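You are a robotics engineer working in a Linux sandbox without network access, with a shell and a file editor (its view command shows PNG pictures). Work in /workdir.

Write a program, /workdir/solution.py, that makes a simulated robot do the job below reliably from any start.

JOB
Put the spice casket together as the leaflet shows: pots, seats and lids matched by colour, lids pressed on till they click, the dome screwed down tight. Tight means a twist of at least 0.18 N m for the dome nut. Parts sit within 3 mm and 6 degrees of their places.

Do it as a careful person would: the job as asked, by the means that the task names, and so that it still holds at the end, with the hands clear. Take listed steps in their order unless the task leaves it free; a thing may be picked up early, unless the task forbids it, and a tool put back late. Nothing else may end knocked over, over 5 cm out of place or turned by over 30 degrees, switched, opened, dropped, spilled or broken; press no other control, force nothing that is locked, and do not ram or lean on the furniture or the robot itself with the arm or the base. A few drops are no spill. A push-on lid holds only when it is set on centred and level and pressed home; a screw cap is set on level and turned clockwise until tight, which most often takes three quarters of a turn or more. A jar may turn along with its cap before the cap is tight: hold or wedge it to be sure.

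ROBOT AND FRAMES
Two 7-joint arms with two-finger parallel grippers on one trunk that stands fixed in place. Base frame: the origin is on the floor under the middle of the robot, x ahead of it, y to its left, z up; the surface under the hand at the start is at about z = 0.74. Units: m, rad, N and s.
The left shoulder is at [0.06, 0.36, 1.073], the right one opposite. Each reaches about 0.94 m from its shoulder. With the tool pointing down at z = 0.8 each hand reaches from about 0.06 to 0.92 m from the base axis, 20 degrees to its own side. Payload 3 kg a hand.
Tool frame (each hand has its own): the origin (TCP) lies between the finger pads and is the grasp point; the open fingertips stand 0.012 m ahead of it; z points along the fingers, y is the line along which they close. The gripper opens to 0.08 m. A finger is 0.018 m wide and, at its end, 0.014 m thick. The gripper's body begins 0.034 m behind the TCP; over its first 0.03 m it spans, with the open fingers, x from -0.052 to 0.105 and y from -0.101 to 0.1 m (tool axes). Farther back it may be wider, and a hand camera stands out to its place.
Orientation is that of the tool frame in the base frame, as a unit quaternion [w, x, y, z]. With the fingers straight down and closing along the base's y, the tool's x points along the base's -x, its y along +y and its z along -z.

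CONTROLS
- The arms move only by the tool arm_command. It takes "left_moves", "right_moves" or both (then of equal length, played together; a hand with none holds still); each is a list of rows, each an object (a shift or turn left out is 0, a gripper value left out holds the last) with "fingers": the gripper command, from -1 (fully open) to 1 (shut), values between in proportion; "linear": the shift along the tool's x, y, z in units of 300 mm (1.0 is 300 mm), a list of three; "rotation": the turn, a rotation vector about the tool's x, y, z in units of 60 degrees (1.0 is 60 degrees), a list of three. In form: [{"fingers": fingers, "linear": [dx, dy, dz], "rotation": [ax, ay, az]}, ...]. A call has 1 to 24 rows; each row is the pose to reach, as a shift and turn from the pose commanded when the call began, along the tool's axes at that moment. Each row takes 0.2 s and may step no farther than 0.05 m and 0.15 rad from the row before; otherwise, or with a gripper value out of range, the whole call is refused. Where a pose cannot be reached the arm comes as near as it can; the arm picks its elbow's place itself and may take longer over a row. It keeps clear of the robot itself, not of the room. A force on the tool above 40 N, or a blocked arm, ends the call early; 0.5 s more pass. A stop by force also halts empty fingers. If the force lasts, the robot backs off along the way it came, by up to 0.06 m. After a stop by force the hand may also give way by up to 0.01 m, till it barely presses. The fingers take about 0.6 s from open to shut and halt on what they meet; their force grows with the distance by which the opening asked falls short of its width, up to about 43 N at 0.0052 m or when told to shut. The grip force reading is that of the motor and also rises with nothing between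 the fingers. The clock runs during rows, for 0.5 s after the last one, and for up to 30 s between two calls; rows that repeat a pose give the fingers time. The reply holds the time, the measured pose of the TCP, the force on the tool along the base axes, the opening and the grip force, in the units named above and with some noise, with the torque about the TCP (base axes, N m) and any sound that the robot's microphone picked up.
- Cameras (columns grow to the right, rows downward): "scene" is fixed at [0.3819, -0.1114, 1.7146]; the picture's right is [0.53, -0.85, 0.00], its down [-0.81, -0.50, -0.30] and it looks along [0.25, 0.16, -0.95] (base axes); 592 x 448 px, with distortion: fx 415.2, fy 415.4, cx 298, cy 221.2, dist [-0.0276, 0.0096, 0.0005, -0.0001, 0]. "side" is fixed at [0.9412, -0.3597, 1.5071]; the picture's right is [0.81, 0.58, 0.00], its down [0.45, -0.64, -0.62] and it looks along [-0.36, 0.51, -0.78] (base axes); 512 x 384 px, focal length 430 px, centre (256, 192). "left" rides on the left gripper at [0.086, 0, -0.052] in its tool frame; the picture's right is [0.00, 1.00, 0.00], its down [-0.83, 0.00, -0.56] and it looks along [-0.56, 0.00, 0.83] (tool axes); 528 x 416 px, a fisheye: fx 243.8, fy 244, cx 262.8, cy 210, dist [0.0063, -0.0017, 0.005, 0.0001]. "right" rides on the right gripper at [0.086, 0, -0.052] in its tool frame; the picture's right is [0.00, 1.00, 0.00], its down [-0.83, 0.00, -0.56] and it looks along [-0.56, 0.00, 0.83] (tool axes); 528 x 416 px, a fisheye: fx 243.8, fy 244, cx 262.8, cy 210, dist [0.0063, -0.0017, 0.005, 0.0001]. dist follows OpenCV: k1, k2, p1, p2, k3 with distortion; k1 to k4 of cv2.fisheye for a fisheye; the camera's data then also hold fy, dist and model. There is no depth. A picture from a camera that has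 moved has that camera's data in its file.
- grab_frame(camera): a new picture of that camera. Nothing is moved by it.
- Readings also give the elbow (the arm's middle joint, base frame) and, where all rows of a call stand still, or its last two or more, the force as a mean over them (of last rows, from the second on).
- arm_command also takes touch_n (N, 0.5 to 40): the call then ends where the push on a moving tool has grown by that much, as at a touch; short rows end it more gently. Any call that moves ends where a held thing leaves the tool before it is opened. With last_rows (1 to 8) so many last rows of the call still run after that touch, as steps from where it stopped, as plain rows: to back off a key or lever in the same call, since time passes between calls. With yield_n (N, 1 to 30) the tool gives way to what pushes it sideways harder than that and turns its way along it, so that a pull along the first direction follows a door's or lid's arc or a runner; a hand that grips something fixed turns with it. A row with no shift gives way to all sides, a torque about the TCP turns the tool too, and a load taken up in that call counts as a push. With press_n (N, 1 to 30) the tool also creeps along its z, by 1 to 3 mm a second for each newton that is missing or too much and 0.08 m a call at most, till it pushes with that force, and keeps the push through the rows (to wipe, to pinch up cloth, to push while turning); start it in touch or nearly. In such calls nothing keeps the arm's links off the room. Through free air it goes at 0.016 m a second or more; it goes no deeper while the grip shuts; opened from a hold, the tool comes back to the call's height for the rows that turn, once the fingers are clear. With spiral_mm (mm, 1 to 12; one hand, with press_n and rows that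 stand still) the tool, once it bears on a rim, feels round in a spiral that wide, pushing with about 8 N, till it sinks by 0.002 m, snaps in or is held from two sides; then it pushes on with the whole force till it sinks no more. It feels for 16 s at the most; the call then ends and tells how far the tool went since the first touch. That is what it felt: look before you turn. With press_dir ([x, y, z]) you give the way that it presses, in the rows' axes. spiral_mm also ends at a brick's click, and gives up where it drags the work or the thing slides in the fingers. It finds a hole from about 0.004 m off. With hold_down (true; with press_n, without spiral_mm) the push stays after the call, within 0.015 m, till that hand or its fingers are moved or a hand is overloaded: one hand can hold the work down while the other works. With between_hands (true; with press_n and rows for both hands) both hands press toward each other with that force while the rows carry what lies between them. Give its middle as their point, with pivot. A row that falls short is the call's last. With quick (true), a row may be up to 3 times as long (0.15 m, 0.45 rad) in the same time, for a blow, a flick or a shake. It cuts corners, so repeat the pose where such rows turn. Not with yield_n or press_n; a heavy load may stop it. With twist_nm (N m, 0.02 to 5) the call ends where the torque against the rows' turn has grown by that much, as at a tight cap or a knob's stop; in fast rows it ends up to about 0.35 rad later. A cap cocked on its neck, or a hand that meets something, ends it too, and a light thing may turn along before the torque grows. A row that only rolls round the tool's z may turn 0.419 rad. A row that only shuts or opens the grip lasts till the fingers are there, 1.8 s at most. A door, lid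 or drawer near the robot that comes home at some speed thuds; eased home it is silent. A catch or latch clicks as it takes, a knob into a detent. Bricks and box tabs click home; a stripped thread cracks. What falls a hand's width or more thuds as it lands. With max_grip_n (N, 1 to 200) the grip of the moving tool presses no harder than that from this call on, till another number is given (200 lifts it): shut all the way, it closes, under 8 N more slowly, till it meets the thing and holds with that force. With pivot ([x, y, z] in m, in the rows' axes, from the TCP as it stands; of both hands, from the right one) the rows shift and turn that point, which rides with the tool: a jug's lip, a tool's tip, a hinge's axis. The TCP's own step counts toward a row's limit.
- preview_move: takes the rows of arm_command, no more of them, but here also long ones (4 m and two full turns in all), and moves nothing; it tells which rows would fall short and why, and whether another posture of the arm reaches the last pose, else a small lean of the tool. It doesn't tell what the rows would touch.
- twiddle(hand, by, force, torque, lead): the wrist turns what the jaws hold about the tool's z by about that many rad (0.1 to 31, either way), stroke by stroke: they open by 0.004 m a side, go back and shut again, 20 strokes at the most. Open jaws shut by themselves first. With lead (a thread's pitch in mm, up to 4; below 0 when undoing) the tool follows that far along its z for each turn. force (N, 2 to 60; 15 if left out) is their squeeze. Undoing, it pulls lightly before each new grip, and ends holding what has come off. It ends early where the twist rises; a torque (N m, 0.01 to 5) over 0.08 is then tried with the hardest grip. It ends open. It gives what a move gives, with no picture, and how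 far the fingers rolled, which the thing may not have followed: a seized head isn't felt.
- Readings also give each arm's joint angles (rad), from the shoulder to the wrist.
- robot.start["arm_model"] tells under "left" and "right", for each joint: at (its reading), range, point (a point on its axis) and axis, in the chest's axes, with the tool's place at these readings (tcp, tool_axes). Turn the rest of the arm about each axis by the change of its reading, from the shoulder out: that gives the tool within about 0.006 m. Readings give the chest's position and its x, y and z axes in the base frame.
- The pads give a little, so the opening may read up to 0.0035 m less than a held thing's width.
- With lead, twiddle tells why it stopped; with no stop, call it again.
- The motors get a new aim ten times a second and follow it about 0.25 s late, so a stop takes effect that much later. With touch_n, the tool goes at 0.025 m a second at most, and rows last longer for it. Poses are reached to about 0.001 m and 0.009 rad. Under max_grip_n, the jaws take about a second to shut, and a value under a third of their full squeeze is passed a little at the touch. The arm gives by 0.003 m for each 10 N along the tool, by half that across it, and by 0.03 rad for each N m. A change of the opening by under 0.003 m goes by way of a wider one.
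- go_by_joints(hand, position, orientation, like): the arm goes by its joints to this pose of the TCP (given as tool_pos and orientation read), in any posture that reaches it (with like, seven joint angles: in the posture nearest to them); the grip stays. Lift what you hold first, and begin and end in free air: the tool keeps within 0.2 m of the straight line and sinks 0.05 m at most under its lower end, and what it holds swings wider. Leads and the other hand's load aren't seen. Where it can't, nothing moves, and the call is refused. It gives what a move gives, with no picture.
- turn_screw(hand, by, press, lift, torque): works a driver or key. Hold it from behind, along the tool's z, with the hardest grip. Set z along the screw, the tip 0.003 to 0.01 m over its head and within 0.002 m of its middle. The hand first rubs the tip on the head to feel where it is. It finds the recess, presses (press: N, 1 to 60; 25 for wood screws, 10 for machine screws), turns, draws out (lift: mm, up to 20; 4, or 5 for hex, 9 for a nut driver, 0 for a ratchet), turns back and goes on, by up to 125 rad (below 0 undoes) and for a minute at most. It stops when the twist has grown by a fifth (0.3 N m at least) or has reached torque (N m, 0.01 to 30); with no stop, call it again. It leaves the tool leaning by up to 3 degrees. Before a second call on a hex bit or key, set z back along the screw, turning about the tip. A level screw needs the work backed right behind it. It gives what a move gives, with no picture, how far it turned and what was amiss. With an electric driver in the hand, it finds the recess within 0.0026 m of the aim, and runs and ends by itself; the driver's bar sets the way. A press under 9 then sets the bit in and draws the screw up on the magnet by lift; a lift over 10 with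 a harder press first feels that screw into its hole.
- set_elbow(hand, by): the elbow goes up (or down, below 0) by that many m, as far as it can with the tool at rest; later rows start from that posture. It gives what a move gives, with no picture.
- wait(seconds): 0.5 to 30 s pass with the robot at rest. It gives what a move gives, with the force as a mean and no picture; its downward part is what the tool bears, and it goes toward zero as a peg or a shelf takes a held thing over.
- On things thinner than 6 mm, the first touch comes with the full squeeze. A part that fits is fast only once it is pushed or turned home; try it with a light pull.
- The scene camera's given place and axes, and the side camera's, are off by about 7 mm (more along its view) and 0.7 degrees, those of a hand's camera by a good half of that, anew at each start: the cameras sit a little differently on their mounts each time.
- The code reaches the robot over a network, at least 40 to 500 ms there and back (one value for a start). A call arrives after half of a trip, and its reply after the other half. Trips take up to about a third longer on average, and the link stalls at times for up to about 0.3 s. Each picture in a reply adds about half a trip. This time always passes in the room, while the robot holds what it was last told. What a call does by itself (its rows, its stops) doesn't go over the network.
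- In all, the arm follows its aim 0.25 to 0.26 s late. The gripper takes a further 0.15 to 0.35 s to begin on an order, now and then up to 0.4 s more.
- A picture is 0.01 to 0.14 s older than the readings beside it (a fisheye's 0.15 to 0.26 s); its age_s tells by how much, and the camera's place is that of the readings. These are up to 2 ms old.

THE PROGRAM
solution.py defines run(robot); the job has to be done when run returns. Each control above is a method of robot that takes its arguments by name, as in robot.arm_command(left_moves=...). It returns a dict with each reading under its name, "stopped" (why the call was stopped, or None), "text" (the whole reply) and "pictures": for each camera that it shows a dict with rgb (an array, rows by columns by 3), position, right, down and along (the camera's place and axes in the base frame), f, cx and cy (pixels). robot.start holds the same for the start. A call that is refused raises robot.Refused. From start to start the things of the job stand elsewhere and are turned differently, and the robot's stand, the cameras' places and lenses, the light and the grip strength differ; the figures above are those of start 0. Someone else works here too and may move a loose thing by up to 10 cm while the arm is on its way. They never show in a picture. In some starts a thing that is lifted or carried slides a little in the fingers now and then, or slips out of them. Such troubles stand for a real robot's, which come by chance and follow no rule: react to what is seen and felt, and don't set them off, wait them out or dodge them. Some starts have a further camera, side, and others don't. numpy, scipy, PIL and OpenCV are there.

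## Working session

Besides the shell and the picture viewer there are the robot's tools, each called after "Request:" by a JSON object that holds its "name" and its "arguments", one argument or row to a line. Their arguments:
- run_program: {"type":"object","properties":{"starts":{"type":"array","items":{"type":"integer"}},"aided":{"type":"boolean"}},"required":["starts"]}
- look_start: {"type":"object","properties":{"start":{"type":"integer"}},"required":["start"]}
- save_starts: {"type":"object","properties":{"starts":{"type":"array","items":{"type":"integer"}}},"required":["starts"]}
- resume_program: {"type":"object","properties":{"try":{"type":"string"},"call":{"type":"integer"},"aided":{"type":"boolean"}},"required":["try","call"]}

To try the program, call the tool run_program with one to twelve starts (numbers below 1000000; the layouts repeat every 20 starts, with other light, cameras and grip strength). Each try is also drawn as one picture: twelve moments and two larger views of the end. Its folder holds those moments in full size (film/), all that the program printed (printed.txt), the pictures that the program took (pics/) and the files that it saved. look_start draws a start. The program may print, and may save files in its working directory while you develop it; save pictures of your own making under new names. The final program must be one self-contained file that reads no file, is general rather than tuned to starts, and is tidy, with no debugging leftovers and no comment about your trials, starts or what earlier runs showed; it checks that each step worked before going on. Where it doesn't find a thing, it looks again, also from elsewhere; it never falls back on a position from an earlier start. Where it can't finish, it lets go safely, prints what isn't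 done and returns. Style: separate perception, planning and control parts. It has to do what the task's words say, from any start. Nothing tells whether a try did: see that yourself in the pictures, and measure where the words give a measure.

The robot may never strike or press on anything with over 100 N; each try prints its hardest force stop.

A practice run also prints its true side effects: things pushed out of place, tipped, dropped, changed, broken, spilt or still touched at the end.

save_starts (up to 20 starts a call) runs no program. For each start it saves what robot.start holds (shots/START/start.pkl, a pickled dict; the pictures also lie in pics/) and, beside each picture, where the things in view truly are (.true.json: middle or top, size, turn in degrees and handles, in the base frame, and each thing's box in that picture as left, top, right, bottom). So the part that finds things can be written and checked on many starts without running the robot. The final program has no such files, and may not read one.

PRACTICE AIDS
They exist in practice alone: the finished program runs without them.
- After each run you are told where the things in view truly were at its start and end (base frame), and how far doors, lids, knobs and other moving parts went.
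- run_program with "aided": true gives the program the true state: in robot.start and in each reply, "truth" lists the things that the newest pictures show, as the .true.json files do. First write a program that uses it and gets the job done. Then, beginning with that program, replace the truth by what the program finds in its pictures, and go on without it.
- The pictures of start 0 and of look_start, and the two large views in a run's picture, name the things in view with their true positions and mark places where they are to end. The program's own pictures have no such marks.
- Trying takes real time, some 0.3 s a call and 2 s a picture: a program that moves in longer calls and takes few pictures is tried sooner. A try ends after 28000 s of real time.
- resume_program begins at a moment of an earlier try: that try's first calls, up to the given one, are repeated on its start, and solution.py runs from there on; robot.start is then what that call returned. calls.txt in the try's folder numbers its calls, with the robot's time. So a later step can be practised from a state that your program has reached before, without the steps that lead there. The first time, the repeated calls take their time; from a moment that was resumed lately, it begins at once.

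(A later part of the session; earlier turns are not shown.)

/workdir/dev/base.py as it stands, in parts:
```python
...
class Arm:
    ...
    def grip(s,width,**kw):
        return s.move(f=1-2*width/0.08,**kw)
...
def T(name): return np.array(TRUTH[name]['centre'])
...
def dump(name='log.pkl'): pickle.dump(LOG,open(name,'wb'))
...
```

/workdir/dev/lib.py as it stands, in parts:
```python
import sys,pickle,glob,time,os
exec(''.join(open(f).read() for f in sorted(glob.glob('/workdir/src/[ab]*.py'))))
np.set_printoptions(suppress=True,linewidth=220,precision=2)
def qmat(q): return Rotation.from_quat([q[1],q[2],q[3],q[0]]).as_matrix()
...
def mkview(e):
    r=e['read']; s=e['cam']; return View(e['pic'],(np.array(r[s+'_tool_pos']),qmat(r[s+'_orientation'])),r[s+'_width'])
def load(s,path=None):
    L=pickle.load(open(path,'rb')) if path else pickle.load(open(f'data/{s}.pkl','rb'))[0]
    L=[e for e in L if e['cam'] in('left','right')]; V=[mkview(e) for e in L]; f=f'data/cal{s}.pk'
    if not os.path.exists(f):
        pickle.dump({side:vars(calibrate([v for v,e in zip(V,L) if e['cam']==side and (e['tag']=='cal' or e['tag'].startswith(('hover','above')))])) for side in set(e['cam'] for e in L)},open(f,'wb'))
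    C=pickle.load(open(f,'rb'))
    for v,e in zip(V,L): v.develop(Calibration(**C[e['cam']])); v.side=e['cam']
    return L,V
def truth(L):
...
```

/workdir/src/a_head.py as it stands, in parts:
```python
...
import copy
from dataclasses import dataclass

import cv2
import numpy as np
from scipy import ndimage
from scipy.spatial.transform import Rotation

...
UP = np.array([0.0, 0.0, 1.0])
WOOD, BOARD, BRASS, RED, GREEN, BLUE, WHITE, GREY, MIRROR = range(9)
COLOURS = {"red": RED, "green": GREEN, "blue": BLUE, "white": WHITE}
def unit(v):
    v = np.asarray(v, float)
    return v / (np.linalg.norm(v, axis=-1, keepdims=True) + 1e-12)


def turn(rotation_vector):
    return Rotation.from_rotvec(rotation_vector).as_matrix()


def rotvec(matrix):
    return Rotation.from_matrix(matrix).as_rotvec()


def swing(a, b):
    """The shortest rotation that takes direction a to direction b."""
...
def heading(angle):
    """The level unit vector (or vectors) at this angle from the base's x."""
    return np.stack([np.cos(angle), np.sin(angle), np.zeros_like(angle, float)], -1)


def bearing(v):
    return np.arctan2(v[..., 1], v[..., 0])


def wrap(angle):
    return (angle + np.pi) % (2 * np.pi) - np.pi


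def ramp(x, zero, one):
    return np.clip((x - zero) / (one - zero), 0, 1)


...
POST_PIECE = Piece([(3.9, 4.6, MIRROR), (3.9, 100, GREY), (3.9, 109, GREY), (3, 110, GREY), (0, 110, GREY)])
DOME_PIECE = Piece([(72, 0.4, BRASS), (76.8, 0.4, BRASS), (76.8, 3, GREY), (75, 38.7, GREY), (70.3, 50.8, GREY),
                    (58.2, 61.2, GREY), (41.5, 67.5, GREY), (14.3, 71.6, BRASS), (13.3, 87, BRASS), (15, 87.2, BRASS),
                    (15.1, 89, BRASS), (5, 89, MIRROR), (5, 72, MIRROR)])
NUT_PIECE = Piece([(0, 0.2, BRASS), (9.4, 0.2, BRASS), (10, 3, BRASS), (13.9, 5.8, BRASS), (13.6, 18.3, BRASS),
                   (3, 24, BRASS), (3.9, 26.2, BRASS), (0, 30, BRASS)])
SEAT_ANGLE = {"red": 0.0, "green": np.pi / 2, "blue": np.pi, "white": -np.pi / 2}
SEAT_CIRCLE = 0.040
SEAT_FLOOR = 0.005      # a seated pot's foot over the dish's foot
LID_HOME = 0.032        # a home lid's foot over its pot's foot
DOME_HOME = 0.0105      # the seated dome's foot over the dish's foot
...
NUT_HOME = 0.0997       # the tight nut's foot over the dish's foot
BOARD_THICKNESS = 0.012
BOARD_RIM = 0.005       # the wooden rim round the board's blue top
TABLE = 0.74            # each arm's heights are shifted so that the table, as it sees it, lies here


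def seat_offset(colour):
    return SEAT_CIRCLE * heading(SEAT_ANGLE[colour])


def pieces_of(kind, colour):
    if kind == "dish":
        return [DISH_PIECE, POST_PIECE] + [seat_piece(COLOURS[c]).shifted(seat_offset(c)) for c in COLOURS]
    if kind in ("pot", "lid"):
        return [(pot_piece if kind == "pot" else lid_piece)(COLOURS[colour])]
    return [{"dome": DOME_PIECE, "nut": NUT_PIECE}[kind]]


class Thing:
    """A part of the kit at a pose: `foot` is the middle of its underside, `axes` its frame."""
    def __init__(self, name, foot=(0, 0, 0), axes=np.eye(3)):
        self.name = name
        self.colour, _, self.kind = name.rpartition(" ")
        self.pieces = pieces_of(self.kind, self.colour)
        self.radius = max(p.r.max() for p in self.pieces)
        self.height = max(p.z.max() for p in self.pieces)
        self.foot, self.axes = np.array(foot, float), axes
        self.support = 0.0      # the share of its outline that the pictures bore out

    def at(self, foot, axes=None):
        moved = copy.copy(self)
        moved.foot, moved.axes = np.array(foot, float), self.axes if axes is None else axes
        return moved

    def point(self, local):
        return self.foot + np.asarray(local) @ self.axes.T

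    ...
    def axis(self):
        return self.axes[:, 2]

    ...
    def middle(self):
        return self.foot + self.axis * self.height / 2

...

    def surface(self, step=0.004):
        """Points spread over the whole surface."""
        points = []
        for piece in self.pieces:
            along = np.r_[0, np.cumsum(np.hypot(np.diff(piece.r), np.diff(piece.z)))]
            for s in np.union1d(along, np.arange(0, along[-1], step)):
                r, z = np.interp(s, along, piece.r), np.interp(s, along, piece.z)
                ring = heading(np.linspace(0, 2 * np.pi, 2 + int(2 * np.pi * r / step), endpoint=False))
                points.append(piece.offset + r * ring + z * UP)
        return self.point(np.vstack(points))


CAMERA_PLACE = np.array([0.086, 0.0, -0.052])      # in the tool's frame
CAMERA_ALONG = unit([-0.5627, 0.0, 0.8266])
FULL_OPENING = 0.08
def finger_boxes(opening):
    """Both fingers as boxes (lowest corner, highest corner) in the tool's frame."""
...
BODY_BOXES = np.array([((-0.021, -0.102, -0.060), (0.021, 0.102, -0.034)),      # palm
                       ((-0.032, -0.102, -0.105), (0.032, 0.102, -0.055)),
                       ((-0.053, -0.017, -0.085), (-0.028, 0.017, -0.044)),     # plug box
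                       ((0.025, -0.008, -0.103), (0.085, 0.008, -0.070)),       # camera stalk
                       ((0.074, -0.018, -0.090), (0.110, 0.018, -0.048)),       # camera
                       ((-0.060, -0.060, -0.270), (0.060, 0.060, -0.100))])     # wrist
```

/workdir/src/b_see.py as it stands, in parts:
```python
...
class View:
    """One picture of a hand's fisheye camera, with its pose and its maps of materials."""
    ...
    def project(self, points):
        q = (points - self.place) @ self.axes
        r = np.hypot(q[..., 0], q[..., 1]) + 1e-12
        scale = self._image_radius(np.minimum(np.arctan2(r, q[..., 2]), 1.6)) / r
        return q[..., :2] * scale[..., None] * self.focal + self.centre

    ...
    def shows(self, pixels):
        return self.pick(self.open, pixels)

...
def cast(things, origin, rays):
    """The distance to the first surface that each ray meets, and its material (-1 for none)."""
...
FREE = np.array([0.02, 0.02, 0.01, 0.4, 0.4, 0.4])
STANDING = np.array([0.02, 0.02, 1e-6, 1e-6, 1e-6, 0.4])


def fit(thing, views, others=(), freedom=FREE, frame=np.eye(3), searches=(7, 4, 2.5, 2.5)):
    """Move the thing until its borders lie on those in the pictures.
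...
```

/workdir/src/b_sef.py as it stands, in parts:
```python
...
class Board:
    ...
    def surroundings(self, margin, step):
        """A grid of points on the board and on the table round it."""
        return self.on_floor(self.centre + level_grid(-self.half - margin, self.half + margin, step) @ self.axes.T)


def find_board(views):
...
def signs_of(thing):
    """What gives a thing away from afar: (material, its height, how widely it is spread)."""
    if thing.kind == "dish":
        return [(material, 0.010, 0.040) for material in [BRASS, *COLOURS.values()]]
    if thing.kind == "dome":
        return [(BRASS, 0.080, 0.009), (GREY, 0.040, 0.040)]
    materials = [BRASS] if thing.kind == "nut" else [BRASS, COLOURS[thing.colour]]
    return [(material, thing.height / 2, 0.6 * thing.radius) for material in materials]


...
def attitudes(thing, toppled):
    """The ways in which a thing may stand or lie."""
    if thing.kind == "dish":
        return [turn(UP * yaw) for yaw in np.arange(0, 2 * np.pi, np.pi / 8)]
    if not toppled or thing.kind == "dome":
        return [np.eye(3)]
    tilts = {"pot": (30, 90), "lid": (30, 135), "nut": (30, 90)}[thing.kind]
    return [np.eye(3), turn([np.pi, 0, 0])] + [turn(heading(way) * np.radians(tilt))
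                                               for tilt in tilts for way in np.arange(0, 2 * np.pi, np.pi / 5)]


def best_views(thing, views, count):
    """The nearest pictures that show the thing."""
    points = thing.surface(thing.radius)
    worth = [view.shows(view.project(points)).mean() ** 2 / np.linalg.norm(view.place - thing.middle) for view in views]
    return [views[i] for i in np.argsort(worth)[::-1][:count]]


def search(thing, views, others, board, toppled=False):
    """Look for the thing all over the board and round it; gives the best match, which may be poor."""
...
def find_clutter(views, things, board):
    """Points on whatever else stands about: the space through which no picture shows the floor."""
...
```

```bash
cd /workdir && python - <<'E'
s=open('src/a_head.py').read()
s=s.replace("from dataclasses import dataclass\n","from dataclasses import dataclass\nfrom typing import NamedTuple\n")
s=s.replace('''def seat_offset(colour):
    return SEAT_CIRCLE * heading(SEAT_ANGLE[colour])
''','''POTS, LIDS = ([f"{colour} {kind}" for colour in COLOURS] for kind in ("pot", "lid"))
STEPS = [POTS, LIDS, ["dome"], ["nut"]]
PARTS = ["dish", "dome", *POTS, *LIDS, "nut"]


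def seat_offset(colour):
    return SEAT_CIRCLE * heading(SEAT_ANGLE[colour])


def home_offset(name):
    """Where a part's foot belongs, in the dish's frame."""
    colour, _, kind = name.rpartition(" ")
    height = {"pot": SEAT_FLOOR, "lid": SEAT_FLOOR + LID_HOME, "dome": DOME_HOME, "nut": NUT_HOME, "post": 0}[kind]
    return UP * height + (seat_offset(colour) if colour else 0)
''').replace("lies here\n\n\nPOTS","lies here\n\nPOTS")
s=s.replace('''{"dome": DOME_PIECE, "nut": NUT_PIECE}[kind]''','''{"dome": DOME_PIECE, "nut": NUT_PIECE, "post": POST_PIECE}[kind]''')
s=s.replace('''    def surface(self, step=0.004):''','''    def upright(self, foot):
        return self.at(foot, swing(self.axis, UP) @ self.axes)

    def surface(self, step=0.004):''')
s=s.replace('''CAMERA_PLACE =''','''class Pose(NamedTuple):
    """A pose of a tool, or an array of them. A `grip` is a held thing, given in the tool's frame."""
    place: np.ndarray
    axes: np.ndarray

    def raised(self, height):
        return Pose(self.place + UP * height, self.axes)

    def shifted(self, local):
        return Pose(self.place + self.axes @ np.asarray(local, float), self.axes)

    def turned(self, rotation, pivot):
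        return Pose(pivot + rotation @ (self.place - pivot), rotation @ self.axes)

    def grip_on(self, thing):
        return thing.at((thing.foot - self.place) @ self.axes, self.axes.T @ thing.axes)

    def carrying(self, grip):
        return grip.at(self.place + self.axes @ grip.foot, self.axes @ grip.axes)

    def each(self):
        return [Pose(*pose) for pose in zip(*self)]


def hand_axes(yaw, pitch):
    """Fingers down and camera toward the robot, then pitched (camera down) and turned about the vertical."""
    return turn(np.multiply.outer(yaw, UP)) @ turn([0, -pitch, 0]) @ np.diag([-1.0, 1.0, -1.0])


CAMERA_PLACE =''')
s=s.replace("((0.025, -0.008, -0.103), (0.085, 0.008, -0.070))","((0.025, -0.008, -0.103), (0.085, 0.008, -0.075))")
open('src/a_head.py','w').write(s)
E
cat > src/b_seg.py <<'E'


# ---------------------------------------------------------------- what is where

FOUND = 0.5     # the support from which a fit counts as a sighting


def measure(thing, views, others, board):
    """Fit the thing afresh; it is taken to stand on the board or the table unless the pictures say otherwise."""
    free = fit(thing, views, others)
    start = free if free.support > FOUND else thing
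    floor = TABLE + BOARD_THICKNESS * (board.depth(start.middle) > -thing.radius / 2)
    standing = fit(start.upright([*start.middle[:2], floor]), views, others, STANDING)
    return standing if standing.support > free.support - (0.1 if free.tilt < 0.3 else 0.03) else free


def in_plain_view(thing, views, others):
    points = thing.surface(thing.radius / 2)
    for view in views:
        distance = np.linalg.norm(points - view.place, axis=1)
        unhidden = cast(others, view.place, unit(points - view.place))[0] > distance
        if distance.mean() < 0.3 and (unhidden & view.shows(view.project(points))).mean() > 0.8:
            return True
    return False


class Scene:
    """All that is known about the table."""

    def __init__(self, board):
        self.board = board
        self.loose = {}                     # the dish and the loose parts whose places are known
        self.fitted = []                    # the names of the parts that are in the casket
        self.held = None                    # the part in the hand, as last seen
        self.clutter = np.zeros((0, 3))

    def home_of(self, name):
        dish = self.loose["dish"]
        return Thing(name, dish.point(home_offset(name)), dish.axes)

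    def shape(self, name, without=None):
        """A loose thing where it was last seen; the dish comes with all that is fitted into it."""
        thing = copy.copy(self.loose.get(name) or Thing(name))
        if name == "dish":
            thing.pieces = pieces_of("dish", "") + [Thing(part).pieces[0].shifted(home_offset(part))
                                                    for part in self.fitted if part != without]
            thing.covered = "dome" in self.fitted
        return thing

    def others(self, name):
        known = [self.shape(other, without=name) for other in self.loose if other != name]
        return known + ([self.held] if self.held and self.held.name != name else [])

    def missing(self):
        return [name for name in PARTS if name not in [*self.loose, *self.fitted, self.held and self.held.name]]

    def observe(self, views, closely=None):
        """Check each known thing in new pictures, measure the one named `closely`, and look for the missing."""
        for name in list(self.loose):
            thing, others = self.shape(name), self.others(name)
            if name == closely:
                self.loose[name] = measure(thing, views, others, self.board)
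                gone = self.loose[name].support < FOUND
            else:
                gone = (in_plain_view(thing, views, others)
                        and fit(thing, views, others, FREE / 5, searches=(6, 3, 2.5)).support < 0.6 * FOUND)
            if gone:
                del self.loose[name]
        for toppled in (False, True):
            for name in self.missing():
                self._search(name, views, toppled)

    def _search(self, name, views, toppled):
        others = self.others(name)
        found = search(self.shape(name), views, others, self.board, toppled)
        if found.support > FOUND:
            self.loose[name] = measure(found, best_views(found, views, 6), others, self.board)
            apart = np.linalg.norm((self.clutter - found.middle)[:, :2], axis=1)
            self.clutter = self.clutter[apart > found.radius + 0.005]

    def regard_grip(self, view, grip):
        """The grip as a picture shows it: the part can have slid or swung between the pads."""
        pose = view.tool_pose
        seen = fit(pose.carrying(grip), [view], self.others(grip.name), IN_HAND, pose.axes, (12, 7, 4, 2.5, 2.5))
        self.held = seen
        return pose.grip_on(seen)

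    def regard_fitted(self, name, views):
        """A part of the casket as the pictures show it, starting from where it belongs."""
        return fit(self.home_of(name), views, self.others(name), IN_PLACE, searches=(4, 2.5, 2.5))

    def obstacles(self, without=None):
        """Points on everything that the hand has to keep off."""
        edge = self.board.surroundings(0, 0.004).reshape(-1, 3)
        edge = edge[self.board.depth(edge) < 0.004] * [1, 1, 0] + UP * (TABLE + BOARD_THICKNESS)
        return np.vstack([self.clutter, edge] + [self.shape(name).surface() for name in self.loose if name != without])
E
cat > src/c_plan.py <<'E'


# ======================================================================================
# Planning
# ======================================================================================

@dataclass(frozen=True)
class Handling:
    """How one kind of part is held and put in. Heights count from its foot or from its place in the casket."""
    tip_level: float        # how far down the part the fingertips go
    width: float            # the part's width there
    opening: float          # the fingers' opening on the way in and out
    squeeze: float          # N
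    pitches: tuple          # the angles between hand and part at which it can be put in
    lookout: tuple          # (back from the camera's side, up): where the camera sees both part and casket
    entry: float            # the height at which a part that is off centre meets an edge
    bearing: float          # the height at which a centred part first bears


HANDLING = {"pot": Handling(0.022, 0.0437, 0.056, 25, (0, 0.2, -0.2, 0.35), (0, 0.110), 0.007, 0),
            "lid": Handling(0.012, 0.0132, 0.026, 25, (0, 0.2, -0.2, 0.35), (0, 0.085), 0.007, 0.002),
            "dome": Handling(0.075, 0.0292, 0.044, 200, (0,), (0.125, 0.115), 0.029, 0),
            "nut": Handling(0.004, 0.0275, 0.040, 200, (0,), (0, 0.050), 0.011, 0.0078),
            "dish": Handling(0.076, 0.0078, 0.026, 200, (), (0, 0), 0, 0)}
GRASP_PITCHES = (0, 0.2, -0.2, 0.35, -0.35, 0.55, -0.55)
YAWS = np.arange(0, 2 * np.pi, np.pi / 24)
HOVER = 0.055           # how far back from a grasp the hand stops to look
RELAY_COST = 4.0        # of putting a part down on the way and taking it up again


class Reach:
    """What one arm can get to, from its link lengths and from the poses that it has refused."""
    WRIST_BACK, WRIST_ASIDE, UPPER_ARM, FOREARM, FOREARM_KINK = 0.207, 0.088, 0.327, 0.393, 0.211
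    MOST_STRETCH = 0.705

    def __init__(self, side, start):
        model = start["arm_model"][side]
        self.shoulder = start["chest position"] + np.array(model["point"][0]) @ np.array(start["chest axes"])
        self.least_bend, self.roll_range = model["range"][5][0], model["range"][6]
        self.sign = -1 if side == "left" else 1
        self.refused = []

    def posture(self, pose):
        """The distance from shoulder to wrist, the wrist's bend and the last joint's angle from its middle."""
        z = pose.axes[..., 2]
        out = pose.place - self.WRIST_BACK * z - self.shoulder
        aside = unit(out - (out * z).sum(-1, keepdims=True) * z)
        wrist = out - self.WRIST_ASIDE * aside
        stretch = np.linalg.norm(wrist, axis=-1)
        cosine = (stretch ** 2 + self.FOREARM ** 2 - self.UPPER_ARM ** 2) / (2 * stretch * self.FOREARM)
        forearm = np.arcsin(wrist[..., 2] / stretch) - np.arccos(np.clip(cosine, -1, 1)) - self.FOREARM_KINK
        bend = forearm - np.arctan2(z[..., 2], (z * heading(bearing(wrist))).sum(-1))
        roll = self.sign * np.arctan2((aside * pose.axes[..., 1]).sum(-1), -(aside * pose.axes[..., 0]).sum(-1))
        return stretch, bend, wrap(roll - np.mean(self.roll_range))

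    def strain(self, pose):
        """0 for an easy pose, a few for one near the arm's limits, infinite beyond them."""
        stretch, bend, roll = self.posture(pose)
        spare_roll = np.ptp(self.roll_range) / 2 - np.abs(roll)
        possible = (stretch < self.MOST_STRETCH) & (stretch > 0.2) & (bend > self.least_bend) & (spare_roll > -0.15)
        for place, axes in self.refused:
            alike = (pose.axes * axes).sum((-1, -2)) > 1 + 2 * np.cos(0.2)
            possible &= ~(alike & (np.linalg.norm(pose.place - place, axis=-1) < 0.02))
        strain = ramp(stretch, 0.66, self.MOST_STRETCH) ** 2 + ramp(bend, 0.25, -0.5) + 3 * ramp(spare_roll, 0.4, -0.15) ** 2
        return np.where(possible, strain, np.inf)

    def within(self, pose):
        """The pose, drawn toward the shoulder until the arm reaches it."""
        while self.posture(pose)[0] > 0.68:
            pose = Pose(pose.place - 0.01 * heading(bearing(pose.place - self.shoulder)), pose.axes)
        return pose

    def twist(self, start, goal):
        """The turn about the tool's z from start to goal that keeps the last joint within its range."""
        rest = (swing(start.axes[:, 2], goal.axes[:, 2]) @ start.axes).T @ goal.axes
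        shortest = np.arctan2(rest[1, 0], rest[0, 0])
        wanted = -self.sign * (self.posture(goal)[2] - self.posture(start)[2])
        return shortest + 2 * np.pi * np.round((-wanted - shortest) / (2 * np.pi))


def line(start, goal, twist=None, step=0.04, turn_step=0.12):
    """Poses along the straight way from start to goal, the start left out."""
    lean = swing(start.axes[:, 2], goal.axes[:, 2])
    if twist is None:
        twist = rotvec((lean @ start.axes).T @ goal.axes)[2]
    lean, way = rotvec(lean), goal.place - start.place
    count = int(np.ceil(max(np.linalg.norm(way) / step, np.hypot(twist, np.linalg.norm(lean)) / turn_step, 1)))
    return [Pose(start.place + share * way, turn(share * lean) @ start.axes @ turn(share * twist * UP))
            for share in np.arange(1, count + 1) / count]


def gaps(pose, boxes, points, board):
    """How far each box stays from the nearest of the points (0.02 at most), and from the floor."""
    local = (points - pose.place) @ pose.axes
    local = local[((local > boxes[:, 0].min(0) - 0.02) & (local < boxes[:, 1].max(0) + 0.02)).all(1)]
    beside = np.maximum(boxes[:, 0] - local[:, None], local[:, None] - boxes[:, 1]).max(-1).min(0, initial=0.02)
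    corners = np.stack([boxes[:, corner, (0, 1, 2)] for corner in np.ndindex(2, 2, 2)]) @ pose.axes.T + pose.place
    return beside, (corners[..., 2] - board.floor(corners)).min()


def nominal_grip(name, pitch):
    """The grip that results from taking a part at this pitch."""
    thing = Thing(name)
    height = HANDLING[thing.kind].tip_level + 0.012 * np.cos(pitch) + 0.009 * abs(np.sin(pitch))
    return Pose(UP * height, hand_axes(0.0, pitch)).grip_on(thing)


def poses_holding(grip, thing, yaws=YAWS):
    """The tool's poses that bring the gripped part to where `thing` is, turned by each of the yaws."""
    axes = thing.axes @ turn(np.multiply.outer(yaws, UP)) @ grip.axes.T
    return Pose(thing.foot - axes @ grip.foot, axes)


def hover_of(pose):
    return pose.shifted([0, 0, -HOVER])


def lookout_of(pose, kind):
    back, up = HANDLING[kind].lookout
    return pose.shifted([-back, 0, 0]).raised(up)


@dataclass
class Choice:
    cost: float = np.inf
    side: str = None
    pose: Pose = None
    name: str = None
    direct: bool = False        # whether the part can go into the casket without being put down


class Planner:
    """Chooses arms, grasps, resting places and ways from what the scene holds."""

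    def __init__(self, scene, reaches):
        self.scene, self.reaches = scene, reaches

    def _best(self, poses, stopover, opening, points, extra=0):
        """For each arm, the cheapest of the poses; it also has to reach the stopover that goes with it."""
        base = extra + np.arccos(np.clip(-poses.axes[:, 2, 2], -1, 1))
        costs = {side: base + np.maximum(reach.strain(poses), reach.strain(stopover))
                 for side, reach in self.reaches.items()}
        points = points[np.linalg.norm(points - poses.place.mean(0), axis=1) < 0.19]
        boxes, risks, best = np.r_[finger_boxes(opening), BODY_BOXES], {}, {}
        for side, cost in costs.items():
            best[side] = Choice(side=side)
            for i in np.argsort(cost):
                if cost[i] >= best[side].cost:
                    break
                pose = Pose(poses.place[i], poses.axes[i])
                if i not in risks:
                    beside, above = gaps(pose, boxes, points, self.scene.board)
                    risks[i] = 2 * np.exp(-beside / 0.003).sum() + 10 * (beside.min() < 0.002) if above > 0.0015 else np.inf
                if cost[i] + risks[i] < best[side].cost:
                    best[side] = Choice(cost[i] + risks[i], side, pose)
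        return best

    def placings(self, grip, points=None, extra=0):
        """For each arm, the best pose for putting a part into the casket with this grip."""
        poses = poses_holding(grip, self.scene.home_of(grip.name))
        points = self.scene.obstacles(without=grip.name) if points is None else points
        return self._best(poses, lookout_of(poses, grip.kind), HANDLING[grip.kind].opening, points, extra)

    def grasp(self, name, active_side):
        """The best way to take a loose part, with an eye to how it can then be put in."""
        thing, points = self.scene.loose[name], self.scene.obstacles(without=name)
        handling = HANDLING[thing.kind]
        placings = {pitch: self.placings(nominal_grip(name, pitch), points, 2 * abs(pitch)) for pitch in handling.pitches}
        relay = RELAY_COST + min((c.cost for by_side in placings.values() for c in by_side.values()), default=0)
        options = []
        for pitch in GRASP_PITCHES:
            poses = poses_holding(nominal_grip(name, pitch), thing)
            for side, take in self._best(poses, hover_of(poses), handling.opening, points, abs(pitch)).items():
                put = placings[pitch][side].cost if pitch in placings else np.inf
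                cost = take.cost + min(put, relay) + 0.3 * (side != active_side)
                options.append(Choice(cost, side, take.pose, name, put <= relay))
        return min(options, key=lambda option: option.cost)

    def _floor_spots(self, thing, margin):
        """Level spots for the thing on or near the board, and how far each is from everything else."""
        board = self.scene.board
        spots = board.surroundings(0.10, 0.01).reshape(-1, 3)
        depth = board.depth(spots)
        spots = spots[(depth > margin) | (depth < -thing.radius - 0.003)]
        points = self.scene.obstacles(without=thing.name)
        points = points[points[:, 2] > TABLE + BOARD_THICKNESS + 0.001]
        return spots, cKDTree(points[:, :2]).query(spots[:, :2])[0] - thing.radius

    def resting_place(self, side, grip, now):
        """Where this arm can stand the part it holds so that it is easy to take on to the casket."""
        spots, room = self._floor_spots(grip, grip.radius + 0.012)
        beside_edge = np.minimum(np.abs(self.scene.board.depth(spots)) - grip.radius, 0.03)
        takers = [side]
        if "dish" in self.scene.loose:
            placings = self.placings(nominal_grip(grip.name, 0))
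            takers = [min(placings.values(), key=lambda choice: choice.cost).side]
        ease = [self.reaches[s].posture(Pose(spots + UP * 0.03, hand_axes(0.0, 0)))[0] for s in (side, *takers)]
        cost = (4 * ramp(room, 0.09, 0) ** 2 + ramp(beside_edge, 0.03, 0) + 1.5 * np.linalg.norm(spots - now.place, axis=1)
                + ramp(ease[0], 0.66, 0.76) + 8 * ramp(ease[1], 0.65, 0.72) + np.where(room < 0.012, np.inf, 0))
        points, best = self.scene.obstacles(), Choice()
        for i in np.argsort(cost)[:40:4]:
            poses = poses_holding(grip, Thing(grip.name, spots[i]))
            turning = 0.1 * np.arccos(np.clip(poses.axes[:, :, 0] @ now.axes[:, 0], -1, 1))
            choice = self._best(poses, poses.raised(HOVER), HANDLING[grip.kind].opening, points, cost[i] + turning)[side]
            best = min(best, choice, key=lambda c: c.cost)
        return best

    def dish_spot(self):
        """The nearest place where the dish stands level and firm and an arm gets to all of its seats."""
        dish = self.scene.loose["dish"]
        depth = self.scene.board.depth(dish.foot)
        spots, room = self._floor_spots(dish, 0.038)
        spots = spots[room > 0.004]
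        spots = spots[np.argsort(np.linalg.norm((spots - dish.foot)[:, :2], axis=1))]
        if dish.tilt < 0.03 and not -dish.radius < depth < 0.030:
            spots = np.r_[[dish.foot], spots]
        for spot in spots:
            rim = Pose(spot + UP * 0.04 + SEAT_CIRCLE * heading(YAWS), hand_axes(0.0, 0))
            if any(reach.posture(rim)[0].max() < reach.MOST_STRETCH - 0.005 for reach in self.reaches.values()):
                return dish.upright(spot)
        return dish

    def viewpoint(self, side, target, distance, unlike=None):
        """A pose from which this arm's camera looks at the target, if possible from another side than `unlike`."""
        axes = np.concatenate([hand_axes(YAWS, pitch) for pitch in (-0.3, 0, 0.3)])
        poses = Pose(target - axes @ (CAMERA_ALONG * distance + CAMERA_PLACE), axes)
        extra = 0
        if unlike is not None:
            apart = np.arccos(np.clip(axes @ CAMERA_ALONG @ (unlike.axes @ CAMERA_ALONG), -1, 1))
            extra = 4 * np.abs(apart - 0.7)
        return self._best(poses, poses, FULL_OPENING, self.scene.obstacles(), extra)[side]

    def way(self, side, start, goal, opening, grip=None):
        """Up, across at the lowest height that is clear, and down."""
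        boxes = np.r_[finger_boxes(opening), BODY_BOXES]
        if grip:
            shape = grip.surface(0.01)
            boxes = np.r_[boxes, [(shape.min(0), shape.max(0))]]
        twist, points = self.reaches[side].twist(start, goal), self.scene.obstacles()
        lowest = max(start.place[2], goal.place[2])
        for height in lowest + np.arange(0, 0.2, 0.015):
            first, last = start.raised(height - start.place[2]), goal.raised(height - goal.place[2])
            across = line(first, last, twist)
            found = [gaps(pose, boxes, points, self.scene.board) for pose in across]
            if all(beside.min() > 0.012 and above > 0.02 for beside, above in found):
                break
        up = line(start, first) if height > start.place[2] + 0.002 else []
        down = line(last, goal) if height > goal.place[2] + 0.002 else []
        return up + across + down
E
python - <<'E'
s=open('/workdir/src/a_head.py').read()
s=s.replace("from scipy.spatial.transform","from scipy.spatial import cKDTree\nfrom scipy.spatial.transform")
s=s.replace("        self.support = 0.0 ","        self.covered = False    # true of the dish once the dome is on it\n        self.support = 0.0 ")
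open('/workdir/src/a_head.py','w').write(s)
s=open('/workdir/src/b_see.py').read()
s=s.replace("STANDING = np.array([0.02, 0.02, 1e-6, 1e-6, 1e-6, 0.4])\n","STANDING = np.array([0.02, 0.02, 1e-6, 1e-6, 1e-6, 0.4])\nIN_PLACE = np.array([0.001, 0.001, 1e-6, 1e-6, 1e-6, 1e-6])\nIN_HAND = np.array([0.003, 0.0003, 0.003, 0.01, 0.1, 0.01])\n")
open('/workdir/src/b_see.py','w').write(s)
s=open('/workdir/src/b_sef.py').read()
s=s.replace('''    if thing.kind == "dish":
        return [(material, 0.010, 0.040) for material in [BRASS, *COLOURS.values()]]
    if thing.kind == "dome":
        return [(BRASS, 0.080, 0.009), (GREY, 0.040, 0.040)]
''','''    if thing.kind == "dome" or thing.covered:
        return [(BRASS, 0.080 + DOME_HOME * thing.covered, 0.009), (GREY, 0.040, 0.040)]
    if thing.kind == "dish":
        return [(material, 0.010, 0.040) for material in [BRASS, *COLOURS.values()]]
''').replace('''    if thing.kind == "dish":
        return [turn(UP''','''    if thing.kind == "dish" and not thing.covered:
        return [turn(UP''').replace('''if not toppled or thing.kind == "dome":''','''if not toppled or thing.kind in ("dish", "dome"):''')
open('/workdir/src/b_sef.py','w').write(s)
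s=open('/workdir/dev/lib.py').read()
s=s.replace("src/[ab]*.py","src/[abc]*.py").replace("View(e['pic'],(np.array(r[s+'_tool_pos']),qmat(r[s+'_orientation'])),","View(e['pic'],Pose(np.array(r[s+'_tool_pos']),qmat(r[s+'_orientation'])),")
open('/workdir/dev/lib.py','w').write(s)
E
cat > dev/s3.py <<'E'
from lib import *
start=pickle.load(open('shots/0/start.pkl','rb'))
for s in map(int,sys.argv[1:]):
    f=f'data/scene{s}.pk'
    if not os.path.exists(f):
        L,V=load(s); T=truth(L); C=[v for v,e in zip(V,L) if e['tag']=='cal']
        S=Scene(find_board(C)); S.observe(C); S.clutter=find_clutter(C,S.others(None),S.board)
        print(s,'missing',S.missing(),[(n,round(np.degrees(t.tilt)),T[n].true_tilt) for n,t in S.loose.items() if t.tilt>0.01 or T[n].true_tilt>1])
        pickle.dump((vars(S.board),{n:(t.foot,t.axes) for n,t in S.loose.items()},S.clutter),open(f,'wb'))
    b,lo,cl=pickle.load(open(f,'rb')); S=Scene(Board(**b)); S.loose={n:Thing(n,*p) for n,p in lo.items()}; S.clutter=cl
    P=Planner(S,{sd:Reach(sd,start) for sd in('left','right')}); t0=time.time()
    d=P.dish_spot(); out=f'{s} dish shift {np.linalg.norm((d.foot-S.loose["dish"].foot)[:2])*1000:.0f}'; S.loose['dish']=d; side='left'
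    for step in STEPS:
        todo=list(step)
        while todo:
            c=min((P.grasp(n,side) for n in todo),key=lambda c:c.cost); n=c.name; side=c.side; g=c.pose.grip_on(S.loose[n]); pit=np.arctan2(g.axis[0],-g.axis[2])
            out+=f' | {n[0]+n[-3:-1]} {side[0]}{c.cost:.1f}'+(f' p{pit:.2f}' if abs(pit)>0.01 else '')
            if not c.direct:
                del S.loose[n]; r=P.resting_place(side,g,c.pose); S.loose[n]=t=r.pose.carrying(g); out+=f' RELAY {t.foot[:2]} {r.cost:.1f}'
            else: del S.loose[n]; S.fitted.append(n); todo.remove(n)
            if len(out)>900: break
    print(out,f'{time.time()-t0:.0f}s')
E
(python dev/s3.py 21 22 24 25 26 27 28 > v/o1.txt 2>&1 & python dev/s3.py 30 31 32 36 37 38 39 > v/o2.txt 2>&1; wait); cat v/o1.txt v/o2.txt
```

```text
21 missing [] [('blue pot', 23, 27)]
21 dish shift 0 | gpo l1.6 p0.20 | rpo l1.8 p0.20 | wpo l1.9 p0.20 | bpo r2.5 p0.20 | wli r0.9 | rli r0.9 | bli r0.9 | gli r0.9 | dom l0.4 | nnu l0.9 45s
22 missing [] []
22 dish shift 0 | bpo l1.6 p0.20 | rpo l1.6 p0.20 | wpo l2.4 p0.20 | gpo l4.3 | rli l0.9 | wli l0.9 | gli l1.0 | bli l1.1 | dom l0.1 | nnu r5.3 RELAY [0.7  0.02] 0.2 | nnu l1.1 39s
24 missing [] [('blue pot', 19, 18)]
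24 dish shift 0 | gpo l1.6 p0.20 | rpo l1.9 p0.20 | wpo l1.8 p0.20 | bpo r2.4 p0.20 | wli r0.9 | rli r0.9 | gli r1.1 | bli r1.4 | dom l0.4 | nnu r2.4 43s
25 missing [] [('blue pot', 32, 32)]
25 dish shift 0 | gpo l1.6 p0.20 | rpo l1.8 p0.20 | wpo l1.8 p0.20 | bpo r2.9 p0.20 | wli r0.9 | bli r0.9 | rli r1.0 | gli l1.2 | dom l0.1 | nnu r5.9 p-0.20 RELAY [ 0.67 -0.05] 0.4 | nnu r0.8 50s
26 missing [] [('green pot', 32, 32), ('blue pot', 19, 18)]
26 dish shift 0 | bpo l1.6 p0.20 | rpo l1.6 p0.20 | wpo r2.5 | gpo l3.7 | rli l0.9 | gli l0.9 | wli l0.9 | bli r1.8 | dom l0.4 | nnu l0.8 38s
27 missing ['blue pot'] []
Traceback (most recent call last):
  File "/workdir/dev/s3.py", line 16, in <module>
    c=min((P.grasp(n,side) for n in todo),key=lambda c:c.cost); n=c.name; side=c.side; g=c.pose.grip_on(S.loose[n]); pit=np.arctan2(g.axis[0],-g.axis[2])
  File "/workdir/dev/s3.py", line 16, in <genexpr>
    c=min((P.grasp(n,side) for n in todo),key=lambda c:c.cost); n=c.name; side=c.side; g=c.pose.grip_on(S.loose[n]); pit=np.arctan2(g.axis[0],-g.axis[2])
           ~~~~~~~^^^^^^^^
  File "<string>", line 957, in grasp
KeyError: 'blue pot'
30 missing [] [('blue lid', 25, 24)]
30 dish shift 42 | bpo l1.6 p0.20 | gpo l2.3 p0.20 | rpo l4.3 p-0.35 | wpo r6.6 p-0.20 RELAY [0.52 0.03] 0.7 | wpo l2.4 p0.20 | rli l0.9 | gli l0.9 | wli l1.6 | bli r2.3 p0.20 | dom l0.4 | nnu l0.8 41s
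31 missing [] [('dish', 6, 6), ('blue lid', 36, 34)]
31 dish shift 54 | bpo l1.6 p0.20 | gpo l1.6 p0.20 | wpo r2.2 p0.20 | rpo r2.7 p0.20 | wli r0.9 | rli r0.9 | gli r1.0 | bli r2.2 | dom l0.4 | nnu l0.8 30s
32 missing [] [('dish', 6, 6), ('green pot', 26, 26)]
32 dish shift 51 | bpo l1.6 p0.20 | gpo l1.7 p0.20 | rpo l1.9 p0.20 | wpo l7.2 p-0.35 RELAY [ 0.54 -0.04] 0.9 | wpo r2.9 | rli r0.9 | gli l1.2 | wli l1.0 | bli r5.6 p0.20 RELAY [0.66 0.08] 0.6 | bli l1.2 | dom l0.1 | nnu l0.9 42s
36 missing [] []
36 dish shift 0 | gpo l1.8 p0.20 | bpo l1.9 p0.20 | wpo r2.7 p-0.20 | rpo r6.9 p-0.35 RELAY [0.54 0.02] 0.9 | rpo l2.4 | rli l0.9 | gli l1.2 | wli r1.4 | bli r2.2 p0.20 | dom l0.4 | nnu r5.9 p0.35 RELAY [ 0.65 -0.07] 0.9 | nnu l1.1 43s
37 missing [] [('blue pot', 24, 23)]
37 dish shift 0 | gpo l1.6 p0.20 | rpo l1.6 p0.20 | wpo l1.8 p0.20 | bpo r2.4 p0.20 | wli r0.9 | gli r0.9 | rli r0.9 | bli r0.9 | dom l0.4 | nnu l1.1 39s
38 missing [] [('green pot', 18, 18), ('blue lid', 34, 32)]
38 dish shift 0 | bpo l1.6 p0.20 | wpo l1.6 p0.20 | rpo l1.6 p0.20 | gpo l4.4 | wli l0.9 | rli l0.9 | gli l0.9 | bli r6.4 p0.55 RELAY [ 0.68 -0.01] 0.8 | bli l1.2 | dom l0.1 | nnu l0.9 51s
39 missing [] [('blue lid', 33, 32)]
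39 dish shift 0 | gpo l1.6 p0.20 | rpo l1.6 p0.20 | bpo l1.9 p0.20 | wpo r2.4 p0.20 | wli r1.0 | gli l1.2 | rli l0.9 | bli r2.8 p0.20 | dom l0.4 | nnu l1.3 35s
```

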